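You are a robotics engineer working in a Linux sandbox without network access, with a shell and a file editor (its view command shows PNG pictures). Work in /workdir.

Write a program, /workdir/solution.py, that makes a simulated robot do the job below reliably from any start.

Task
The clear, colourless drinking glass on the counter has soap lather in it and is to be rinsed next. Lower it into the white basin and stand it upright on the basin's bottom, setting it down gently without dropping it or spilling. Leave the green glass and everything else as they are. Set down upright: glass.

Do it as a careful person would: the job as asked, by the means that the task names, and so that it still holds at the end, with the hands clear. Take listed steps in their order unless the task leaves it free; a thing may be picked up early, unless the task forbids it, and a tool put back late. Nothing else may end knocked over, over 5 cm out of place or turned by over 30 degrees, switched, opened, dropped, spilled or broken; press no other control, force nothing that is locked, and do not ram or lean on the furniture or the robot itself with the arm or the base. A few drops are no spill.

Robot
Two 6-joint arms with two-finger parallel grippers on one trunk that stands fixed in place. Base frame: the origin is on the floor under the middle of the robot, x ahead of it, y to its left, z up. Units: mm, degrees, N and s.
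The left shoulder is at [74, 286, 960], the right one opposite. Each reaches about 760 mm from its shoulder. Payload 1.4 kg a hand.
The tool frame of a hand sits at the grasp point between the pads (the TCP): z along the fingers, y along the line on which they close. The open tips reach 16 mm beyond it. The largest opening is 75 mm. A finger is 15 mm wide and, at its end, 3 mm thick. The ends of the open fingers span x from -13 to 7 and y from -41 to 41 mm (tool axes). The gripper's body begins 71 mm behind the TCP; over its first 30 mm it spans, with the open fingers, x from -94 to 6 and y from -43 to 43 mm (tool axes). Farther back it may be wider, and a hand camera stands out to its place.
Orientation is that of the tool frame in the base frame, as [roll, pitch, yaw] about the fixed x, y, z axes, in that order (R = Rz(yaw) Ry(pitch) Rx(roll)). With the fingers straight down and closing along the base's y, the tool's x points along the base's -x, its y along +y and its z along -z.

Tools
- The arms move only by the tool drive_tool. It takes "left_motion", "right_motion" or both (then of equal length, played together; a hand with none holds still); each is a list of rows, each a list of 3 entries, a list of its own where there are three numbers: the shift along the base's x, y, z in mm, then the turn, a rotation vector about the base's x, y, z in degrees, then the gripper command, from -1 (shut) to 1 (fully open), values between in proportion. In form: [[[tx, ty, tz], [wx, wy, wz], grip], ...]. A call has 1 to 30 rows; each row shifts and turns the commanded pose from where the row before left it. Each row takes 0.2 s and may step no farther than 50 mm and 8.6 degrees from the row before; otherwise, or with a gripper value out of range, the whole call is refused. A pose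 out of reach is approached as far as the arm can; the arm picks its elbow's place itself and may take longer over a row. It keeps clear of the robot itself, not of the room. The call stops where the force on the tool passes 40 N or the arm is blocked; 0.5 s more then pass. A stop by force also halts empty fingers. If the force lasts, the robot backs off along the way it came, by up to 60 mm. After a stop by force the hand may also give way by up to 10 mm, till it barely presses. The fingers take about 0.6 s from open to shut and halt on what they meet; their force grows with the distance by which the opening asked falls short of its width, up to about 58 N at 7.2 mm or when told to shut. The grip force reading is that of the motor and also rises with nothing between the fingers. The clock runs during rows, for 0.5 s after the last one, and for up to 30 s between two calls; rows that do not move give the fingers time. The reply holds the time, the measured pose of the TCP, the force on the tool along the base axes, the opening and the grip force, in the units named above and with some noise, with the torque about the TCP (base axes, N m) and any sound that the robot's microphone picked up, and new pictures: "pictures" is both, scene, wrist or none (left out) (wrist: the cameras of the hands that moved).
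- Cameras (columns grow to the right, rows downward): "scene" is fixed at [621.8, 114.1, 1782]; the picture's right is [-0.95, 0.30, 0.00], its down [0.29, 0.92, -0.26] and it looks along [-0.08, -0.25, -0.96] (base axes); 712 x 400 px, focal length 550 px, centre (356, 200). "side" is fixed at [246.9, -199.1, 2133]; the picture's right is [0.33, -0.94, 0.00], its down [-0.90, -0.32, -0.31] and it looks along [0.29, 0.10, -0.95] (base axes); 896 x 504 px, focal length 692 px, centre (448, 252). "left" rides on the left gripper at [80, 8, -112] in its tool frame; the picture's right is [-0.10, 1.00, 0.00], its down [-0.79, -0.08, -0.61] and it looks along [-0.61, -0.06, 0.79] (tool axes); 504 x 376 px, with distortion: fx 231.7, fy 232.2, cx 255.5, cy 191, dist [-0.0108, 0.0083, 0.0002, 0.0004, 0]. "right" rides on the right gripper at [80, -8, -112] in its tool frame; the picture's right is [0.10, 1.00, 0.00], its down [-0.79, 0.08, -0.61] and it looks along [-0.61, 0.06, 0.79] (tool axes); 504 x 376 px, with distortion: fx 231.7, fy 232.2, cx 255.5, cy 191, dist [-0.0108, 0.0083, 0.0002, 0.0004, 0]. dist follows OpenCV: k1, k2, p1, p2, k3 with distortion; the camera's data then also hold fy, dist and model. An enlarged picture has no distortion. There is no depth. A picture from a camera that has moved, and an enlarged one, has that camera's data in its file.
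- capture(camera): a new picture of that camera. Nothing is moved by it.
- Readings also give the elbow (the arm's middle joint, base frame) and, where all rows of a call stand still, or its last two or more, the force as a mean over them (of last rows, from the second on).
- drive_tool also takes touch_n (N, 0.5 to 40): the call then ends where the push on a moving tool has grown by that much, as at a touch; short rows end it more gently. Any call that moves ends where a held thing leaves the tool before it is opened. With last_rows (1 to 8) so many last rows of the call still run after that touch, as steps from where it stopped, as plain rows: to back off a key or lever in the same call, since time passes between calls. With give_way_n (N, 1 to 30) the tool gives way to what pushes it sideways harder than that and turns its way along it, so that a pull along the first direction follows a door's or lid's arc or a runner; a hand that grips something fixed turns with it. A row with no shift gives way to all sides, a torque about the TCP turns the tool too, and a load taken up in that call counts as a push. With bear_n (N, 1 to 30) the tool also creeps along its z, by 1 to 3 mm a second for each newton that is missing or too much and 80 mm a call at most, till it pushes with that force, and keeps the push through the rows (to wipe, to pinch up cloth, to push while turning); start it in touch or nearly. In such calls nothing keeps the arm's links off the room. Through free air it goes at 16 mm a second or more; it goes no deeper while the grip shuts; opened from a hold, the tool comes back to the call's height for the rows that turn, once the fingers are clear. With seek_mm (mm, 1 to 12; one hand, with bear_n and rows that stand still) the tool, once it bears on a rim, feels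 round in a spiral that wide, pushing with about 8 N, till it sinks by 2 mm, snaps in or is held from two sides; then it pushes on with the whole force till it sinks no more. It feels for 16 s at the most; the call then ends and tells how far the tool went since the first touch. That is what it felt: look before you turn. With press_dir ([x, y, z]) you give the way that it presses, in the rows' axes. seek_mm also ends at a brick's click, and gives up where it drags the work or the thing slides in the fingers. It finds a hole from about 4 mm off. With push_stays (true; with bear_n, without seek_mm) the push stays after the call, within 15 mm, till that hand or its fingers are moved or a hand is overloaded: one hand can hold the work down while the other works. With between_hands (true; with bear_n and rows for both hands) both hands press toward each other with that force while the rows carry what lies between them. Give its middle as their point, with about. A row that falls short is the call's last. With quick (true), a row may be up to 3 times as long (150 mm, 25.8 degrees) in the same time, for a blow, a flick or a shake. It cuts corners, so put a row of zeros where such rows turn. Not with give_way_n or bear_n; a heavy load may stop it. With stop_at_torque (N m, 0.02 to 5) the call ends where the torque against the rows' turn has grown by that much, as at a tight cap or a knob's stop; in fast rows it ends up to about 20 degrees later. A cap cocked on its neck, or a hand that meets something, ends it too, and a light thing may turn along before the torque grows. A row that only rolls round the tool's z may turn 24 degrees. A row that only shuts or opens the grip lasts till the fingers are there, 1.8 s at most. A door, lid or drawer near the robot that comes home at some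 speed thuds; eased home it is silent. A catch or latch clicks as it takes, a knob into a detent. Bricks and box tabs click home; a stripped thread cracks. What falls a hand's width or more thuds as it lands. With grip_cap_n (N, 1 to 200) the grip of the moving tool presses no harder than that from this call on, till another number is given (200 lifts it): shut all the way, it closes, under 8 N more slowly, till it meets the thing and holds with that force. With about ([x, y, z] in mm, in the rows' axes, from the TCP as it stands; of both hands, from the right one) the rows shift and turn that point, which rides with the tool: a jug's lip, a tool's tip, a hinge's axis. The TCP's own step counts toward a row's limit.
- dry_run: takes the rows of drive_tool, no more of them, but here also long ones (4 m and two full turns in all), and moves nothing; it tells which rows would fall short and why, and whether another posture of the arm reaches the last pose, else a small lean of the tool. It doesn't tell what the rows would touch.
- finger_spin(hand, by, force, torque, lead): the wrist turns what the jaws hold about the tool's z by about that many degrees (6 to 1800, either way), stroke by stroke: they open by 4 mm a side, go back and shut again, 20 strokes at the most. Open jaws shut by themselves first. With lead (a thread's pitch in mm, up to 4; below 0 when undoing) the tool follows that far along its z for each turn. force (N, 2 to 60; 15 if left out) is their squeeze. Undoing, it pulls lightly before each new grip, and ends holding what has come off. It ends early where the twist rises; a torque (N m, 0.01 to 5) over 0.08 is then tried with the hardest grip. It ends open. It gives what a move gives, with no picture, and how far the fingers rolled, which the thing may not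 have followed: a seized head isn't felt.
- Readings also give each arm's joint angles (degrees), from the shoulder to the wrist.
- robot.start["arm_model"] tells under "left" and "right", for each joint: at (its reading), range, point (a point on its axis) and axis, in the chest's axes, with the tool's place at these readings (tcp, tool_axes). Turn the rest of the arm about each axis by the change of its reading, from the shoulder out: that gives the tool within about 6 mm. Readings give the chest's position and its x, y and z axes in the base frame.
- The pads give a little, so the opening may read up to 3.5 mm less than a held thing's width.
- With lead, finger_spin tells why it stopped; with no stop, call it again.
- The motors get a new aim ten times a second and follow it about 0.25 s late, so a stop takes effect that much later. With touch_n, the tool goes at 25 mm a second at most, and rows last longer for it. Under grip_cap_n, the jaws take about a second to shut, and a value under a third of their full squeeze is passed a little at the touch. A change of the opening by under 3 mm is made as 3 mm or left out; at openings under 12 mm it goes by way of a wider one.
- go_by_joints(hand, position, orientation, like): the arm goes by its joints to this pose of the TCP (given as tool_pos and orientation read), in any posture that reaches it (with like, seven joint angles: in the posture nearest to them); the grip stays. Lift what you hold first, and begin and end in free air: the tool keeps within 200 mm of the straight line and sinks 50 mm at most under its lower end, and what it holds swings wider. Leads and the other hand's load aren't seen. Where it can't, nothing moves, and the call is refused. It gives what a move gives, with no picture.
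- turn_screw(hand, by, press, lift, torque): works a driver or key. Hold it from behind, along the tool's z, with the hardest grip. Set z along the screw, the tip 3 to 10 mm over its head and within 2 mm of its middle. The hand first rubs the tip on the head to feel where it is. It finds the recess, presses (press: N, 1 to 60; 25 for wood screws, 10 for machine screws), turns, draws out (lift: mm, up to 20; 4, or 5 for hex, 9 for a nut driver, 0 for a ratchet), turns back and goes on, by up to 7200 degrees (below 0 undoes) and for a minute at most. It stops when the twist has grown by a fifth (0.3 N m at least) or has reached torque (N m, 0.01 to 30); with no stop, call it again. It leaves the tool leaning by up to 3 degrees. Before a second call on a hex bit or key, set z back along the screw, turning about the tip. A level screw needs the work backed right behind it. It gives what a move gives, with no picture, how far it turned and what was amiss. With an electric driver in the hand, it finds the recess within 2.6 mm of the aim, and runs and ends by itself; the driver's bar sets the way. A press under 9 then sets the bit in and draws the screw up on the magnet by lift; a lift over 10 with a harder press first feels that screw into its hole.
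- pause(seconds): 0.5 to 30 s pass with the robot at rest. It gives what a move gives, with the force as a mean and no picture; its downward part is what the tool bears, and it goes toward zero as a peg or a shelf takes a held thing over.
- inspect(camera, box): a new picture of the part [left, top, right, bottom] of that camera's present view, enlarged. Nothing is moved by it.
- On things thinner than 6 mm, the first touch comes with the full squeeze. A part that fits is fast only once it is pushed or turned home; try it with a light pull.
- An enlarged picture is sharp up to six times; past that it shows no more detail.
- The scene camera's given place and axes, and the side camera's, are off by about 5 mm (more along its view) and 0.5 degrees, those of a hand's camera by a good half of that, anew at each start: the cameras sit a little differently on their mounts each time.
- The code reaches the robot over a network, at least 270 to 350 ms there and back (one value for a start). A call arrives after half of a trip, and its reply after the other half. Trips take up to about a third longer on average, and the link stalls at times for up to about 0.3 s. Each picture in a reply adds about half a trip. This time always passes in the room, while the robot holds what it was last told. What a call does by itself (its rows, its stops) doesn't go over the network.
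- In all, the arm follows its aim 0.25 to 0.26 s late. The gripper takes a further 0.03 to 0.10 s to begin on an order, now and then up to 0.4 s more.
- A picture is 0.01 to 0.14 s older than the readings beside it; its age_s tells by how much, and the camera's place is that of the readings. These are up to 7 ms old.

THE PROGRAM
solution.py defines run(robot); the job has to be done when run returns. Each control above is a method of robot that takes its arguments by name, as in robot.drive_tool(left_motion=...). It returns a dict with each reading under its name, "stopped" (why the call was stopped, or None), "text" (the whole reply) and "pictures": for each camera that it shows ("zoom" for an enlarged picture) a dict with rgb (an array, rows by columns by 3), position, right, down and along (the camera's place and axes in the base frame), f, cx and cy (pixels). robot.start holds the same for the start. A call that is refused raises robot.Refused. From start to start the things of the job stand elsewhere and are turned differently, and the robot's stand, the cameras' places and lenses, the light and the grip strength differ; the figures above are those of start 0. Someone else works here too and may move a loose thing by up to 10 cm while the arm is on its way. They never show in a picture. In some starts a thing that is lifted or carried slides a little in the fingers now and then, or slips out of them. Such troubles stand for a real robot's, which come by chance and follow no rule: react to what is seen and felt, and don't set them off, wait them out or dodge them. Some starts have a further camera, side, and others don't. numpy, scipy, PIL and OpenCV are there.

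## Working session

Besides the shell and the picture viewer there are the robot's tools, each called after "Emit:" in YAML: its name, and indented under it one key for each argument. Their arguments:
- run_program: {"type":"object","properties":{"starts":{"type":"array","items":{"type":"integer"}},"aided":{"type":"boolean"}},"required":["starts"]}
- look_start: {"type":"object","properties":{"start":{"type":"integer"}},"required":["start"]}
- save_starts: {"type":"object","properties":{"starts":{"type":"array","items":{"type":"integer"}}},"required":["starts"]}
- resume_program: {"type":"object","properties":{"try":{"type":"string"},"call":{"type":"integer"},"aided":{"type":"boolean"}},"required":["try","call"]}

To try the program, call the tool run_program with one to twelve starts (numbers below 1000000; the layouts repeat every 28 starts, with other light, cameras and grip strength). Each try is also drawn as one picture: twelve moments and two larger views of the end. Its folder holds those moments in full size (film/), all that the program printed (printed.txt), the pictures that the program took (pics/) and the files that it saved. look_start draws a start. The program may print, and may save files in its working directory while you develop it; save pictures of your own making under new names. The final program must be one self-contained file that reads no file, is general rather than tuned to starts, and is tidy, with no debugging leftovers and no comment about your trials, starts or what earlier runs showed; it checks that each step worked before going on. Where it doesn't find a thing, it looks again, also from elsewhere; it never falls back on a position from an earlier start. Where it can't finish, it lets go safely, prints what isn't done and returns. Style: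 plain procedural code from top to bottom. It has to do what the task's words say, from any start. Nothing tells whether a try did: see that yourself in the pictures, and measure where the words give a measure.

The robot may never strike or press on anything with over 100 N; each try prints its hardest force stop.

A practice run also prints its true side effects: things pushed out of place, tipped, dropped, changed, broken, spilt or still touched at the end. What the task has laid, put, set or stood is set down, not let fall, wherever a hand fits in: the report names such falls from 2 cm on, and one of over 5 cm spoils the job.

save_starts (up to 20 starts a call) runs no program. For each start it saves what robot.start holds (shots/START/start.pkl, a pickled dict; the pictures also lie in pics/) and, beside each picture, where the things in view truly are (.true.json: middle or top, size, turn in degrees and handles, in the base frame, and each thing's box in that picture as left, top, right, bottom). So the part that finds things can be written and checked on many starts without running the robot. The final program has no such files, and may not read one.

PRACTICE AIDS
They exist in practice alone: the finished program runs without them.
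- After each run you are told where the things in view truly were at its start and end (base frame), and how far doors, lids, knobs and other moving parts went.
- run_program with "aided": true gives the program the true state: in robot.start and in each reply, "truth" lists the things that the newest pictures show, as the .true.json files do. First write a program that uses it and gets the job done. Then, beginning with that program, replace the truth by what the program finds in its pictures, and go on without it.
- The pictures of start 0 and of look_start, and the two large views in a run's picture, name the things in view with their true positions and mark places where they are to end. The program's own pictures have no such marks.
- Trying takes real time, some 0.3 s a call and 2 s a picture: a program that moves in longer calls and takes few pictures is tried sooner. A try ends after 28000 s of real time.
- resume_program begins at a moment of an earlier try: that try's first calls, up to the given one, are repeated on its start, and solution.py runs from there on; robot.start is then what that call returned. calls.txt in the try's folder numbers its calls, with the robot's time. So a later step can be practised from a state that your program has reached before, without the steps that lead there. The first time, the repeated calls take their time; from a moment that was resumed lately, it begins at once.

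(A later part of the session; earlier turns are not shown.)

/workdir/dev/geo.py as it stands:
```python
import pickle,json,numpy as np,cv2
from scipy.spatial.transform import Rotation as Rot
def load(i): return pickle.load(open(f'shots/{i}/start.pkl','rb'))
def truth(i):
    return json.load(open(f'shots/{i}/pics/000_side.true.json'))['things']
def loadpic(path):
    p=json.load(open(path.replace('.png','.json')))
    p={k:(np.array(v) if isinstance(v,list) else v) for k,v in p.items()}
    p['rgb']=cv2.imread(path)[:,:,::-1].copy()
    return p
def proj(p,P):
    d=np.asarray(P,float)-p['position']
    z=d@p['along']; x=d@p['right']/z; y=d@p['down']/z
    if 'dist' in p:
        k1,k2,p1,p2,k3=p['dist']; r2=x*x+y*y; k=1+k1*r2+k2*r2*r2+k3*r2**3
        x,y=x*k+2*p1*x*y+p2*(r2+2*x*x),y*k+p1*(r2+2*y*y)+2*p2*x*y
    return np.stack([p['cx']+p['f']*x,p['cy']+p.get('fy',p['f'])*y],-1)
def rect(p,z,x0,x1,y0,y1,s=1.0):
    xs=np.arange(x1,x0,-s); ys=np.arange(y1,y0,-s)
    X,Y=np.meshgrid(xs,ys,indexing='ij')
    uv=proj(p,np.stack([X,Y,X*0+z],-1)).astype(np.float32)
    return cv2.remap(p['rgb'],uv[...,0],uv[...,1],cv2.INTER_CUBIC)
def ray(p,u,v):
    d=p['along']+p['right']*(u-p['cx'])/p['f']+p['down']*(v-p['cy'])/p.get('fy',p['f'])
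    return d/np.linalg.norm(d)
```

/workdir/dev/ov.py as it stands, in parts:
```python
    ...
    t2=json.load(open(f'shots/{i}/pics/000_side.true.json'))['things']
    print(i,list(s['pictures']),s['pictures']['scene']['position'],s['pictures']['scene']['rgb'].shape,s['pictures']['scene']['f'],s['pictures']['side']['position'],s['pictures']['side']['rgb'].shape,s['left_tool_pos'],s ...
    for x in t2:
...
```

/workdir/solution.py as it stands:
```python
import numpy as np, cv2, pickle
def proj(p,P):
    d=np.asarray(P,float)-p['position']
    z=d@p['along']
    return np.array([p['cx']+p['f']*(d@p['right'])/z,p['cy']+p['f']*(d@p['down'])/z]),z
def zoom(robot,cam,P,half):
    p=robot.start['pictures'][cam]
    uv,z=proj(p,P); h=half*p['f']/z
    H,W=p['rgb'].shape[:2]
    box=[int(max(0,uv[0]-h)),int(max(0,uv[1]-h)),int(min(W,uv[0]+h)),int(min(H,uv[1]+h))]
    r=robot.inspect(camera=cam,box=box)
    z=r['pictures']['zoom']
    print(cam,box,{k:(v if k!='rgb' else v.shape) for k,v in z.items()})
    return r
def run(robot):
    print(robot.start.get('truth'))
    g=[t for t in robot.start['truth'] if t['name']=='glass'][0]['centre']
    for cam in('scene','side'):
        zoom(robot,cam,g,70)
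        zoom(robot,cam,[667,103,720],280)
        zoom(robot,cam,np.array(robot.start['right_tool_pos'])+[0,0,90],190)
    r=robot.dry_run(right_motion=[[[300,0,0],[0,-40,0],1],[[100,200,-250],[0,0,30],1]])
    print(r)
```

View /workdir/dev/m.png

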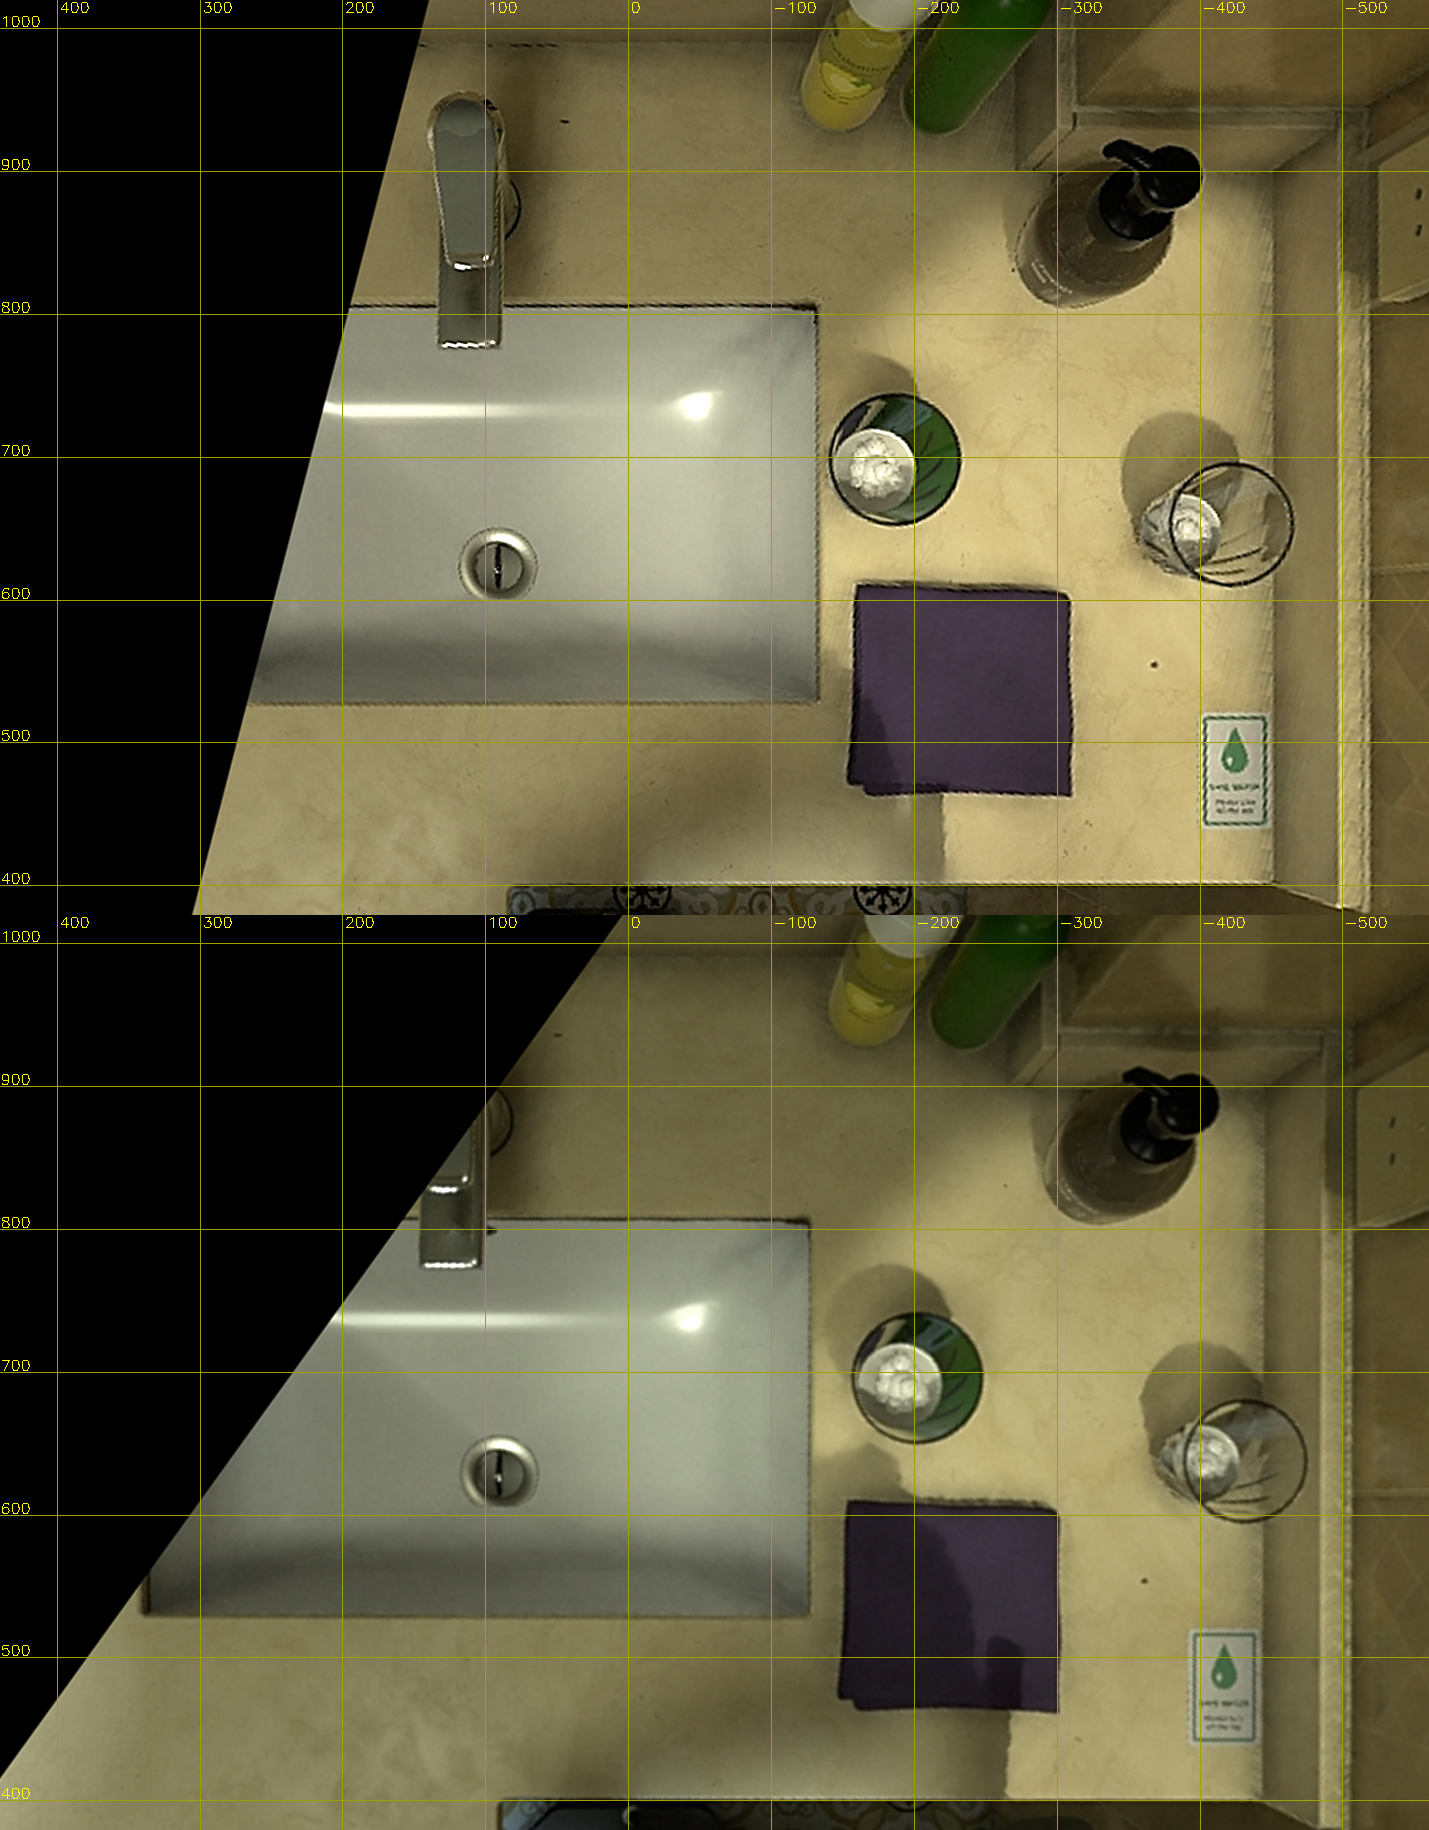

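```bash
cd /workdir; cat > dev/kin.py <<'E'
import numpy as np
from scipy.spatial.transform import Rotation as Rot
from scipy.optimize import least_squares
J=[0,1,3,4,5,6]
class Arm:
    def __init__(s,start,side):
        m=start['arm_model'][side]
        C=np.array(start['chest axes']).T; c=np.array(start['chest position'])
        s.at=np.array(m['at'])[J]; s.rng=np.array(m['range'])[J]
        s.pt=np.array(m['point'])[J]@C.T+c; s.ax=np.array(m['axis'])[J]@C.T
        s.ax/=np.linalg.norm(s.ax,axis=1)[:,None]
        s.tcp=C@np.array(m['tcp'])+c; s.R=Rot.from_matrix(C@np.array(m['tool_axes']).T).as_matrix()
    def fk(s,q,allp=False):
        R=np.eye(3); t=np.zeros(3); pts=[];axs=[]
        for k in range(6):
            pts.append(R@s.pt[k]+t); axs.append(R@s.ax[k])
            a=s.ax[k];th=np.radians(q[k]-s.at[k])
            K=np.array([[0,-a[2],a[1]],[a[2],0,-a[0]],[-a[1],a[0],0]])
            r=np.eye(3)+np.sin(th)*K+(1-np.cos(th))*K@K
            t=t+R@(s.pt[k]-r@s.pt[k]); R=R@r
        p=R@s.tcp+t
        return (p,R@s.R,np.array(pts),np.array(axs)) if allp else (p,R@s.R)
    def ik(s,p,R,q0=None,it=40):
        q=np.array(s.at if q0 is None else q0,float)
        for _ in range(it):
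            P,Q,pts,axs=s.fk(q,True)
            e=np.r_[p-P,Rot.from_matrix(R@Q.T).as_rotvec()*300]
            if np.linalg.norm(e)<0.05: break
            Jm=np.vstack([np.cross(axs,P-pts).T,axs.T*300])
            dq=np.degrees(np.linalg.solve(Jm.T@Jm+25*np.eye(6),Jm.T@e))
            dq*=min(1,20/np.abs(dq).max())
            q=np.clip(q+dq,s.rng[:,0],s.rng[:,1])
        return q,np.linalg.norm(e)
def toolR(psi,theta,lean=0):
    R0=np.array([[-1,0,0],[0,1,0],[0,0,-1.]])
    return (Rot.from_euler('z',psi,degrees=True)*Rot.from_euler('x',lean,degrees=True)*Rot.from_euler('y',-theta,degrees=True)).as_matrix()@R0
E
cat > dev/t.py <<'E'
import sys; sys.path.insert(0,'dev')
from geo import *
from kin import *
np.set_printoptions(precision=1,suppress=True,linewidth=200)
s=load(0); A=Arm(s,'right')
s2=load(5); q=np.array(s2['right_joint angles'])[J]; print(A.fk(q)[0],s2['right_tool_pos'])
print(np.linalg.norm(np.diff(A.pt,axis=0),axis=1))
for q3 in (91.5,120,150,160,165,170,175):
    q=A.at.copy(); q[2]=q3; pts=A.fk(q,True)[2]; print(q3,np.linalg.norm(pts[3]-pts[1]))
for G in [(667,103),(667,40),(667,0),(640,30),(717,40)]:
  print(G)
  for side in (1,-1):
    for psi in (20,35,50,65):
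      row=[]
      for th in (30,40,50,60,70):
        R=toolR(psi,th); y=R[:,1]
        p=np.array([*G,678+84-14.])+side*37*y
        q,e=A.ik(p,R); P,Q,pts,_=A.fk(q,True)
        cam=P+Q@[80,-8,-112]
        row.append(f'{th}: e{e:3.0f} el{q[2]:4.0f} cam{cam.round().astype(int)}')
      print(side,psi,' | '.join(row))
E
python3 dev/t.py
```

```text
[ 340.8 -250.9  990.6] [340.8, -250.6, 990.8]
[ 45.5 264.  252.2  83.9  53. ]
91.5 401.9803584585702
120 309.9400605242695
150 192.6741283585997
160 150.30365978286386
165 128.69749871829083
170 106.88073272937457
175 84.9213743377641
(667, 103)
1 20 30: e124 el  22 cam[441  13 803] | 40: e 84 el  28 cam[463  31 781] | 50: e 53 el   2 cam[486  49 760] | 60: e 28 el  22 cam[508  67 737] | 70: e 31 el  19 cam[528  81 712]
1 35 30: e111 el  23 cam[458 -10 802] | 40: e 68 el  31 cam[482   6 780] | 50: e 39 el   5 cam[508  25 760] | 60: e 10 el  29 cam[528  40 736] | 70: e  0 el  37 cam[542  51 711]
1 50 30: e102 el  24 cam[479 -34 802] | 40: e 60 el  32 cam[505 -17 778] | 50: e 35 el   9 cam[531  -1 759] | 60: e  4 el   2 cam[542   7 718] | 70: e  0 el  41 cam[560  20 711]
1 65 30: e100 el  25 cam[502 -55 801] | 40: e 69 el   9 cam[529 -41 781] | 50: e 40 el  11 cam[552 -27 759] | 60: e 13 el   2 cam[571 -16 736] | 70: e  0 el  32 cam[585  -5 711]
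-1 20 30: e104 el  23 cam[476 -36 802] | 40: e 63 el  30 cam[500 -21 780] | 50: e 33 el   4 cam[526  -4 760] | 60: e  5 el  19 cam[550  11 735] | 70: e  0 el  42 cam[558  15 711]
-1 35 30: e113 el  23 cam[492 -62 802] | 40: e 71 el  30 cam[518 -48 781] | 50: e 41 el   4 cam[546 -33 760] | 60: e 12 el  29 cam[567 -20 736] | 70: e  0 el  34 cam[584 -10 711]
-1 50 30: e127 el  22 cam[510 -83 803] | 40: e 87 el  29 cam[535 -71 781] | 50: e 56 el   2 cam[562 -58 760] | 60: e 30 el  25 cam[585 -45 737] | 70: e 16 el  11 cam[607 -32 713]
-1 65 30: e145 el  22 cam[525 -98 803] | 40: e109 el  28 cam[550 -88 782] | 50: e 81 el   2 cam[575 -77 760] | 60: e 59 el  22 cam[598 -64 739] | 70: e 40 el   2 cam[614 -53 717]
(667, 40)
1 20 30: e 85 el  25 cam[467 -23 801] | 40: e 42 el  33 cam[493  -5 777] | 50: e 19 el   9 cam[516  12 759] | 60: e  0 el  40 cam[528  20 735] | 70: e  0 el  54 cam[532  22 711]
1 35 30: e 73 el  27 cam[483 -48 801] | 40: e 36 el   2 cam[509 -33 782] | 50: e  2 el  10 cam[536 -16 759] | 60: e  0 el  50 cam[538 -15 735] | 70: e  0 el  62 cam[542 -12 711]
1 50 30: e 67 el  29 cam[503 -74 801] | 40: e 32 el   2 cam[530 -60 782] | 50: e  0 el  20 cam[557 -46 759] | 60: e  0 el  51 cam[557 -46 735] | 70: e  0 el  63 cam[560 -43 711]
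1 65 30: e 66 el  30 cam[525 -96 801] | 40: e 37 el   2 cam[550 -87 781] | 50: e 10 el  22 cam[575 -76 759] | 60: e  0 el  43 cam[583 -72 735] | 70: e  0 el  56 cam[585 -68 711]
-1 20 30: e 71 el  27 cam[498 -78 801] | 40: e 35 el   2 cam[525 -64 782] | 50: e  0 el  14 cam[553 -49 759] | 60: e  0 el  51 cam[554 -49 735] | 70: e  0 el  63 cam[558 -48 711]
-1 35 30: e 82 el  26 cam[ 514 -105  801] | 40: e 45 el   2 cam[542 -93 781] | 50: e 13 el  22 cam[570 -80 759] | 60: e  0 el  43 cam[581 -75 735] | 70: e  0 el  57 cam[584 -73 711]
-1 50 30: e 97 el  25 cam[ 531 -126  801] | 40: e 54 el  33 cam[ 560 -113  776] | 50: e 34 el  11 cam[ 586 -105  759] | 60: e  4 el   2 cam[600 -99 723] | 70: e  0 el  41 cam[616 -91 711]
-1 65 30: e116 el  24 cam[ 546 -140  802] | 40: e 80 el  32 cam[ 571 -132  779] | 50: e 60 el   7 cam[ 596 -124  760] | 60: e 34 el  28 cam[ 614 -116  737] | 70: e 22 el  10 cam[ 635 -105  714]
(667, 0)
1 20 30: e 63 el  28 cam[482 -49 801] | 40: e 27 el   2 cam[507 -33 782] | 50: e  0 el  33 cam[528 -20 759] | 60: e  0 el  56 cam[528 -20 735] | 70: e  0 el  67 cam[532 -18 711]
1 35 30: e 52 el  30 cam[498 -76 801] | 40: e 17 el   3 cam[526 -61 782] | 50: e  0 el  44 cam[538 -55 759] | 60: e  0 el  62 cam[538 -55 735] | 70: e  0 el  72 cam[542 -52 711]
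1 50 30: e 46 el  32 cam[ 518 -101  801] | 40: e 16 el   7 cam[546 -90 782] | 50: e  0 el  45 cam[557 -86 759] | 60: e  0 el  62 cam[557 -86 735] | 70: e  0 el  71 cam[560 -83 711]
1 65 30: e 45 el  33 cam[ 541 -123  799] | 40: e 24 el   8 cam[ 565 -117  782] | 50: e  0 el  33 cam[ 583 -112  759] | 60: e  0 el  54 cam[ 583 -112  735] | 70: e  0 el  64 cam[ 585 -108  711]
-1 20 30: e 54 el  30 cam[ 511 -108  801] | 40: e 18 el   2 cam[539 -96 782] | 50: e  0 el  43 cam[553 -89 759] | 60: e  0 el  62 cam[554 -89 735] | 70: e  0 el  71 cam[558 -88 711]
-1 35 30: e 65 el  29 cam[ 526 -135  801] | 40: e 30 el   2 cam[ 555 -125  782] | 50: e  0 el  29 cam[ 580 -116  759] | 60: e  0 el  54 cam[ 581 -115  735] | 70: e  0 el  65 cam[ 584 -113  711]
-1 50 30: e 81 el  27 cam[ 542 -156  801] | 40: e 48 el   2 cam[ 569 -148  781] | 50: e 19 el  22 cam[ 596 -140  759] | 60: e  0 el  35 cam[ 613 -134  735] | 70: e  0 el  51 cam[ 616 -131  711]
-1 65 30: e101 el  26 cam[ 557 -169  801] | 40: e 72 el   2 cam[ 581 -164  780] | 50: e 49 el  11 cam[ 607 -156  759] | 60: e 22 el  33 cam[ 623 -150  736] | 70: e 15 el  21 cam[ 645 -141  712]
(640, 30)
1 20 30: e 56 el  30 cam[462 -19 801] | 40: e 21 el   2 cam[486  -1 782] | 50: e  0 el  40 cam[501  10 759] | 60: e  0 el  60 cam[501  10 735] | 70: e  0 el  69 cam[505  12 711]
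1 35 30: e 43 el  32 cam[479 -45 801] | 40: e 10 el   6 cam[507 -28 782] | 50: e  0 el  51 cam[511 -25 759] | 60: e  0 el  67 cam[511 -25 735] | 70: e  0 el  75 cam[515 -22 711]
1 50 30: e 34 el  33 cam[504 -66 797] | 40: e  6 el  15 cam[529 -55 782] | 50: e  0 el  53 cam[530 -56 759] | 60: e  0 el  68 cam[530 -56 735] | 70: e  0 el  76 cam[533 -53 711]
1 65 30: e 41 el   2 cam[523 -93 803] | 40: e 13 el  11 cam[550 -83 782] | 50: e  0 el  46 cam[556 -82 759] | 60: e  0 el  62 cam[556 -82 735] | 70: e  0 el  71 cam[558 -78 711]
-1 20 30: e 42 el  32 cam[495 -77 801] | 40: e  6 el   2 cam[512 -67 767] | 50: e  0 el  52 cam[526 -59 759] | 60: e  0 el  68 cam[527 -59 735] | 70: e  0 el  76 cam[531 -58 711]
-1 35 30: e 52 el  30 cam[ 512 -103  801] | 40: e 17 el   4 cam[541 -91 782] | 50: e  0 el  44 cam[553 -86 759] | 60: e  0 el  62 cam[554 -85 735] | 70: e  0 el  72 cam[557 -83 711]
-1 50 30: e 67 el  29 cam[ 529 -125  801] | 40: e 34 el   2 cam[ 556 -115  782] | 50: e  2 el  10 cam[ 585 -105  759] | 60: e  0 el  49 cam[ 586 -104  735] | 70: e  0 el  61 cam[ 589 -101  711]
-1 65 30: e 86 el  28 cam[ 546 -139  801] | 40: e 57 el   2 cam[ 570 -132  781] | 50: e 31 el  22 cam[ 594 -124  759] | 60: e  6 el   2 cam[ 605 -120  719] | 70: e  0 el  38 cam[ 625 -109  711]
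(717, 40)
1 20 30: e130 el  22 cam[478 -41 803] | 40: e 89 el  27 cam[504 -26 781] | 50: e 56 el   2 cam[529 -10 760] | 60: e 31 el  22 cam[554   5 737] | 70: e 11 el   4 cam[574  16 713]
1 35 30: e118 el  23 cam[495 -66 802] | 40: e 77 el  29 cam[521 -53 781] | 50: e 45 el   3 cam[548 -38 760] | 60: e 18 el  27 cam[571 -24 736] | 70: e  0 el  26 cam[592 -12 711]
1 50 30: e113 el  23 cam[514 -90 802] | 40: e 73 el  31 cam[540 -79 780] | 50: e 45 el   6 cam[568 -66 760] | 60: e 17 el  30 cam[588 -55 736] | 70: e  0 el  24 cam[610 -43 711]
1 65 30: e113 el  24 cam[ 534 -113  802] | 40: e 76 el  32 cam[ 559 -104  779] | 50: e 55 el   7 cam[584 -94 760] | 60: e 29 el  29 cam[602 -84 737] | 70: e 18 el  13 cam[624 -72 713]
-1 20 30: e119 el  22 cam[507 -94 802] | 40: e 77 el  28 cam[534 -82 781] | 50: e 45 el   2 cam[561 -69 760] | 60: e 18 el  24 cam[587 -57 736] | 70: e  0 el  26 cam[608 -48 711]
-1 35 30: e130 el  22 cam[ 521 -119  803] | 40: e 89 el  28 cam[ 549 -109  781] | 50: e 56 el   2 cam[577 -98 760] | 60: e 30 el  23 cam[603 -87 737] | 70: e 14 el  10 cam[626 -76 713]
-1 50 30: e146 el  22 cam[ 535 -139  804] | 40: e107 el  27 cam[ 563 -131  782] | 50: e 77 el   2 cam[ 590 -122  760] | 60: e 53 el  22 cam[ 615 -111  739] | 70: e 33 el   2 cam[ 634 -102  716]
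-1 65 30: e165 el  22 cam[ 548 -153  805] | 40: e132 el  25 cam[ 574 -147  783] | 50: e105 el   2 cam[ 598 -139  760] | 60: e 84 el  11 cam[ 624 -127  740] | 70: e 62 el  32 cam[ 636 -118  719]
```

```bash
cd /workdir; cat > dev/t.py <<'E'
import sys; sys.path.insert(0,'dev')
from geo import *
from kin import *
np.set_printoptions(precision=1,suppress=True,linewidth=200)
s=load(0); A=Arm(s,'left')
for G in [(667,103),(667,160),(667,110-50),(717,103),(717,160)]:
  print(G)
  for side in (1,-1):
    for psi in (-30,-45,-60,-75):
      row=[]
      for th in (30,35,40,45,50,60):
        R=toolR(psi,th,-7*side); y=R[:,1]
        p=np.array([*G,678+84-14.])+side*37*y*[1,1,0]
        q,e=A.ik(p,R); P,Q,pts,_=A.fk(q,True)
        cam=P+Q@[80,-8,-112]
        row.append(f'{th}:el{q[2]:3.0f} {cam.round().astype(int)}' if e<1 else f'{th}: --')
      print(side,psi,'|'.join(row))
# hand seen in its own frame
ims=[]
for i in (8,15,16,13):
    s=load(i); p=s['pictures']['scene']; 
    R=Rot.from_euler('xyz',s['left_orientation'],degrees=True).as_matrix(); t=np.array(s['left_tool_pos'])
    X,Z=np.meshgrid(np.arange(-200,140,.7),np.arange(-320,50,.7))
    uv=proj(p,t+np.stack([X,X*0,Z],-1)@R.T).astype(np.float32)
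    im=cv2.remap(p['rgb'],uv[...,0],uv[...,1],cv2.INTER_CUBIC)[:,:,::-1]
    im=(255*(im/255.)**.55).astype(np.uint8).copy()
    for x in range(-200,140,50): c=int((x+200)/.7); cv2.line(im,(c,0),(c,600),(0,160,160)); cv2.putText(im,str(x),(c,10),0,.4,(0,255,255))
    for z in range(-300,50,50): c=int((z+320)/.7); cv2.line(im,(0,c),(600,c),(0,160,160)); cv2.putText(im,str(z),(0,c),0,.4,(0,255,255))
    ims.append(im)
cv2.imwrite('dev/m.png',np.hstack(ims[:3]))
E
python3 dev/t.py
```

```text
(667, 103)
1 -30 30: --|35: --|40: --|45:el 43 [565 198 771]|50:el 55 [563 198 760]|60:el 70 [562 195 736]
1 -45 30: --|35: --|40: --|45: --|50:el 27 [591 221 760]|60:el 54 [589 219 736]
1 -60 30: --|35: --|40: --|45: --|50: --|60: --
1 -75 30: --|35: --|40: --|45: --|50: --|60: --
-1 -30 30: --|35:el 36 [529 124 793]|40:el 52 [527 127 781]|45:el 62 [526 130 769]|50:el 70 [525 132 758]|60:el 82 [527 134 734]
-1 -45 30:el 18 [542 155 804]|35:el 44 [540 159 793]|40:el 56 [538 163 781]|45:el 65 [537 165 769]|50:el 72 [537 168 758]|60:el 82 [540 169 734]
-1 -60 30:el 27 [560 186 804]|35:el 44 [559 190 793]|40:el 55 [558 194 781]|45:el 62 [558 197 769]|50:el 68 [559 199 758]|60:el 77 [561 200 734]
-1 -75 30: --|35:el 35 [585 215 793]|40:el 44 [585 219 781]|45:el 51 [586 222 769]|50:el 56 [587 224 758]|60:el 64 [590 224 734]
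(667, 160)
1 -30 30: --|35: --|40:el 30 [568 255 783]|45:el 48 [565 255 771]|50:el 59 [563 255 760]|60:el 73 [562 252 736]
1 -45 30: --|35: --|40: --|45: --|50:el 32 [591 278 760]|60:el 55 [589 276 736]
1 -60 30: --|35: --|40: --|45: --|50: --|60: --
1 -75 30: --|35: --|40: --|45: --|50: --|60: --
-1 -30 30:el 35 [533 178 804]|35:el 52 [529 181 793]|40:el 63 [527 184 781]|45:el 71 [526 187 769]|50:el 78 [525 189 758]|60:el 88 [527 191 734]
-1 -45 30:el 44 [542 212 804]|35:el 56 [540 216 793]|40:el 65 [538 220 781]|45:el 72 [537 222 769]|50:el 78 [537 225 758]|60:el 87 [540 226 734]
-1 -60 30:el 44 [560 243 804]|35:el 54 [559 247 793]|40:el 61 [558 251 781]|45:el 68 [558 254 769]|50:el 73 [559 256 758]|60:el 80 [561 257 734]
-1 -75 30:el 36 [585 268 804]|35:el 44 [585 272 793]|40:el 50 [585 276 781]|45:el 55 [586 279 769]|50:el 59 [587 281 758]|60:el 65 [590 281 734]
(667, 60)
1 -30 30: --|35: --|40: --|45:el 34 [565 155 771]|50:el 49 [563 155 760]|60:el 66 [562 152 736]
1 -45 30: --|35: --|40: --|45: --|50: --|60:el 49 [589 176 736]
1 -60 30: --|35: --|40: --|45: --|50: --|60: --
1 -75 30: --|35: --|40: --|45: --|50: --|60: --
-1 -30 30: --|35: --|40:el 37 [527  84 781]|45:el 52 [526  87 769]|50:el 62 [525  89 758]|60:el 75 [527  91 734]
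-1 -45 30: --|35:el 25 [540 116 793]|40:el 46 [538 120 781]|45:el 57 [537 122 769]|50:el 65 [537 125 758]|60:el 77 [540 126 734]
-1 -60 30: --|35:el 29 [559 147 793]|40:el 45 [558 151 781]|45:el 55 [558 154 769]|50:el 63 [559 156 758]|60:el 73 [561 157 734]
-1 -75 30: --|35: --|40:el 34 [585 176 781]|45:el 44 [586 179 769]|50:el 51 [587 181 758]|60:el 61 [590 181 734]
(717, 103)
1 -30 30: --|35: --|40: --|45: --|50: --|60:el 38 [612 195 736]
1 -45 30: --|35: --|40: --|45: --|50: --|60: --
1 -60 30: --|35: --|40: --|45: --|50: --|60: --
1 -75 30: --|35: --|40: --|45: --|50: --|60: --
-1 -30 30: --|35: --|40: --|45: --|50:el 41 [575 132 758]|60:el 60 [577 134 734]
-1 -45 30: --|35: --|40: --|45:el 27 [587 165 769]|50:el 44 [587 168 758]|60:el 60 [590 169 734]
-1 -60 30: --|35: --|40: --|45: --|50:el 35 [609 199 758]|60:el 52 [611 200 734]
-1 -75 30: --|35: --|40: --|45: --|50: --|60:el 14 [639 224 734]
(717, 160)
1 -30 30: --|35: --|40: --|45: --|50: --|60:el 43 [612 252 736]
1 -45 30: --|35: --|40: --|45: --|50: --|60: --
1 -60 30: --|35: --|40: --|45: --|50: --|60: --
1 -75 30: --|35: --|40: --|45: --|50: --|60: --
-1 -30 30: --|35: --|40: --|45:el 42 [576 187 769]|50:el 54 [575 189 758]|60:el 68 [577 191 734]
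-1 -45 30: --|35: --|40:el 23 [588 220 781]|45:el 43 [587 222 769]|50:el 53 [587 225 758]|60:el 66 [590 226 734]
-1 -60 30: --|35: --|40: --|45:el 32 [608 254 769]|50:el 43 [609 256 758]|60:el 56 [611 257 734]
-1 -75 30: --|35: --|40: --|45: --|50: --|60:el 14 [640 281 734]
```

View /workdir/dev/m.png

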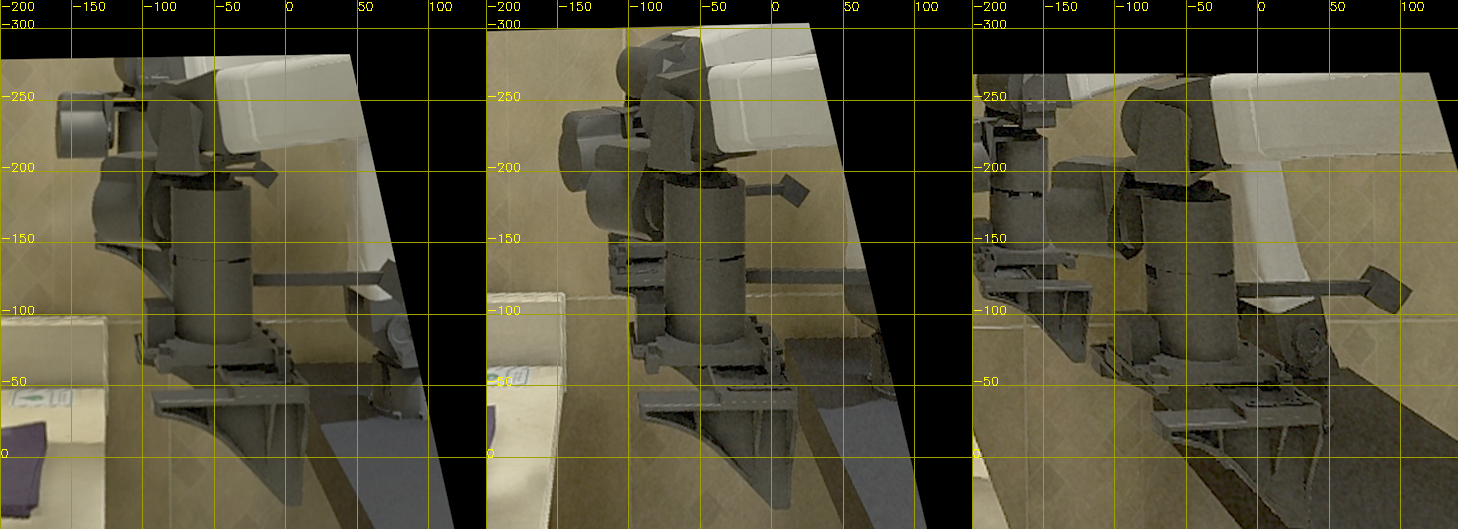

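```bash
cd /workdir; cat > dev/lib0.py <<'E'
import numpy as np, cv2, pickle
from scipy.spatial.transform import Rotation as Rot
np.set_printoptions(precision=1,suppress=True,linewidth=200)
def toolR(psi,theta,lean=0):
    R0=np.array([[-1,0,0],[0,1,0],[0,0,-1.]])
    return (Rot.from_euler('z',psi,degrees=True)*Rot.from_euler('x',lean,degrees=True)*Rot.from_euler('y',-theta,degrees=True)).as_matrix()@R0
def pose(r,h):
    return np.array(r[h+'_tool_pos'],float),Rot.from_euler('xyz',r[h+'_orientation'],degrees=True).as_matrix()
def rv(R): return np.degrees(Rot.from_matrix(R).as_rotvec())
S={}
LOG=[]
def go(robot,h,p,R,grip,step=30,astep=6,pics='none',hold=0,tag='',**kw):
    p0,R0=pose(S['r'],h)
    d=np.asarray(p,float)-p0; w=rv(R@R0.T)
    n=int(max(1,np.ceil(np.linalg.norm(d)/step),np.ceil(np.linalg.norm(w)/astep)))
    n=min(n,30-hold)
    rows=[[list(d/n),list(w/n),grip]]*n+[[[0,0,0],[0,0,0],grip]]*hold
    r=robot.drive_tool(**{h+'_motion':rows},pictures=pics,**kw); S['r']=r
    p1,R1=pose(r,h)
    print(tag,h,'t',r['clock'],'at',p1,'err',p1-p,'rot',rv(R1@R.T),'F',r[h+'_force'],'w',r[h+'_grip_width'],r[h+'_finger_force'],r['stopped'])
    LOG.append({k:v for k,v in r.items() if k!='pictures'}|{'tag':tag})
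    return r
def proj(p,P):
    d=np.asarray(P,float)-p['position']
    z=d@p['along']
    return np.array([p['cx']+p['f']*(d@p['right'])/z,p['cy']+p['f']*(d@p['down'])/z]),z
def zoom(robot,p,cam,P,half):
    uv,z=proj(p,P); h=half*p['f']/z
    H,W=p['rgb'].shape[:2]
    box=[int(max(0,uv[0]-h)),int(max(0,uv[1]-h)),int(min(W,uv[0]+h)),int(min(H,uv[1]+h))]
    return robot.inspect(camera=cam,box=box)
E
cat > dev/e1.py <<'E'
def run(robot):
    S['r']=robot.start
    R=toolR(-60,45)
    go(robot,'left',[480,150,990],toolR(-30,30),-1)
    r=go(robot,'left',[650,130,900],R,-1,pics='both'); print(r['text'])
    go(robot,'left',[650,130,900],R,-1)
    go(robot,'left',[650,130,900],R,-1)
    for x,y in [(690,103),(720,103),(750,103),(690,160),(690,200),(690,50),(690,0),(690,-40),(660,160),(660,103),(660,50),(630,160),(630,50)]:
        R=toolR(-60 if x<700 else -45,45 if x<700 and y>20 else 55)
        p=np.array([x,y,0])-16*R[:,2]
        go(robot,'left',p+[0,0,735],R,-1,tag='over')
        go(robot,'left',p+[0,0,725],R,-1,tag='over')
        r=go(robot,'left',p+[0,0,660],R,-1,step=3,touch_n=5,tag='probe')
        P,Q=pose(r,'left'); print('   TIP',P+16*Q[:,2],r['left_joint angles'])
        if (x,y)==(690,103): print(r['text']); robot.capture(camera='side');robot.capture(camera='left')
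        go(robot,'left',P+[0,0,40],R,-1,tag='up')
E
cat dev/lib0.py dev/e1.py > solution.py
```

```text
(no output)
```

Emit:
run_program:
  starts: [0]
  aided: true

```text
start 0: the program ran to its end; ended at 80 s after 58 calls; force stops 0; side effects: none; picture: runs/004_start0/film.png
truly, at the start (base frame, mm): glass middle [706.0, -319.0, 862.0], turned 35.0 degrees; basin middle [667.0, 103.0, 719.0], turned -90.0 degrees; microfibre cloth middle [534.0, -227.0, 827.0], its own corners [[467.0, -148.0, 821.0], [465.0, -161.0, 823.0], [461.0, -159.0, 827.0], [472.0, -151.0, 831.0]], 27% lying open; notice card middle [477.0, -420.0, 820.0], turned -90.0 degrees; glass middle [686.0, -191.0, 857.0], turned -80.0 degrees
truly, at the end (base frame, mm): glass middle [706.0, -319.0, 862.0], turned 35.0 degrees; basin middle [667.0, 103.0, 719.0], turned -90.0 degrees; drain stopper middle [628.0, 102.0, 669.0], turned to 90.0 degrees (shut 0.0, open 90.0); glass middle [686.0, -191.0, 857.0], turned -80.0 degrees; microfibre cloth middle [534.0, -227.0, 827.0], its own corners [[467.0, -148.0, 821.0], [465.0, -161.0, 823.0], [461.0, -159.0, 827.0], [472.0, -151.0, 831.0]], 27% lying open; temperature lever middle [872.0, 106.0, 953.0], turned to -3.0 degrees (shut -45.0, open 45.0); tap lever middle [859.0, 106.0, 970.0], turned to -0.0 degrees (shut 0.0, open 25.0); notice card middle [477.0, -420.0, 820.0], turned -90.0 degrees; left cupboard door middle [432.0, 159.0, 387.0], turned to 0.0 degrees (shut 0.0, open 90.0); lemon mouthwash bottle middle [949.0, -168.0, 914.0], turned -118.0 degrees
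truly, parts that move: drain stopper turns from 0 (shut) to 90 (open) degrees: 90 at the start, 90 to 90 on the way, 90 at the end; tap lever turns from 0 (shut) to 25 (open) degrees: -0 at the start, -0 to -0 on the way, -0 at the end; temperature lever turns from -45 (shut) to 45 (open) degrees: -3 at the start, -3 to -3 on the way, -3 at the end; left cupboard door turns from 0 (shut) to 90 (open) degrees: 0 at the start, 0 to 0 on the way, 0 at the end; foam soap pump slides from 0 (shut) to 15 (open) mm: -0 at the start, -0 to -0 on the way, -0 at the end
rr [ 0.6  0.8 64.7] rot [0.2 0.  0.1] F [-2.3, 0.6, 0.2] w 0.0 44.5 stopped in row 2 (left hand): the force on the tool changed by as much as was asked; the commanded pose now lies on the row's line, as far along as the tool got
   TIP [660.6 103.9 724.6] [11.5, 78.5, 0.0, 40.5, 27.6, 58.2, -38.7]
up left t 62.4 at [652.9 113.7 768.9] err [-2.   0.1 -7.1] rot [0.2 0.4 0.1] F [6.3, -0.2, -2.1] w 0.0 44.4 None
over left t 63.7 at [657.   57.3 758.5] err [ 2.7 -2.5 12.2] rot [-0.1 -0.5 -0.2] F [-12.3, 4.5, 1.6] w 0.0 44.7 None
over left t 64.8 at [656.3  57.9 740.5] err [ 2.  -1.9  4.2] rot [-0.3 -0.3  0.1] F [9.0, -2.8, -1.2] w 0.0 44.4 None
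probe left t 66.0 at [654.   58.5 737.4] err [-0.3 -1.3 66.1] rot [-0.1  0.2  0.2] F [-0.4, 0.0, -0.3] w 0.0 44.2 stopped in row 2 (left hand): the force on the tool changed by as much as was asked; the commanded pose now lies on the row's line, as far along as the tool got
   TIP [659.7  48.7 726.1] [16.8, 84.6, 0.0, 28.1, 31.2, 61.0, -33.3]
up left t 67.2 at [649.9  61.3 762.2] err [ -4.1   2.8 -15.2] rot [0.3 1.6 0.3] F [5.3, -2.3, -3.0] w 0.0 44.4 None
over left t 69.2 at [626.1 167.9 751.4] err [ 1.8 -1.9  5.1] rot [ 0.1 -0.2  0.3] F [4.7, -1.0, -0.2] w 0.0 44.1 None
over left t 70.5 at [628.9 168.3 749.2] err [ 4.6 -1.5 12.9] rot [-0.2 -1.7 -0. ] F [-10.2, -0.3, 3.4] w 0.0 44.3 None
probe left t 72.0 at [627.7 167.7 745.5] err [ 3.4 -2.1 74.2] rot [-0.2 -1.5 -0.1] F [-0.2, 0.2, 0.3] w 0.0 44.7 stopped in row 4 (left hand): the force on the tool changed by as much as was asked; the commanded pose now lies on the row's line, as far along as the tool got
   TIP [633.6 157.9 734.4] [6.2, 65.4, 0.0, 65.4, 17.2, 55.1, -44.1]
up left t 73.5 at [624.9 166.3 776.6] err [-2.8 -1.4 -8.9] rot [-0.   0.9 -0.1] F [-7.2, 0.1, -0.5] w 0.0 44.7 None
over left t 75.1 at [629.5  63.8 759. ] err [ 5.2  4.  12.7] rot [-0.2 -0.9 -0.4] F [-2.0, 1.5, 1.2] w 0.0 44.3 None
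over left t 76.2 at [630.   60.6 742. ] err [5.7 0.8 5.7] rot [-0.3 -1.2  0.3] F [0.4, 1.0, 1.4] w 0.0 44.5 None
probe left t 78.0 at [628.1  59.4 735.8] err [ 3.8 -0.4 64.5] rot [-0.4 -1.3  0.3] F [-1.1, -0.1, 0.5] w 0.0 44.8 stopped in row 5 (left hand): the force on the tool changed by as much as was asked; the commanded pose now lies on the row's line, as far along as the tool got
   TIP [634.1  49.6 724.7] [17.6, 71.6, 0.0, 56.1, 14.5, 61.7, -32.7]
up left t 79.3 at [623.1  60.8 760.9] err [ -5.    1.4 -14.9] rot [ 0.5  1.1 -0. ] F [-0.5, -0.4, -2.6] w 0.0 45.0 None
```

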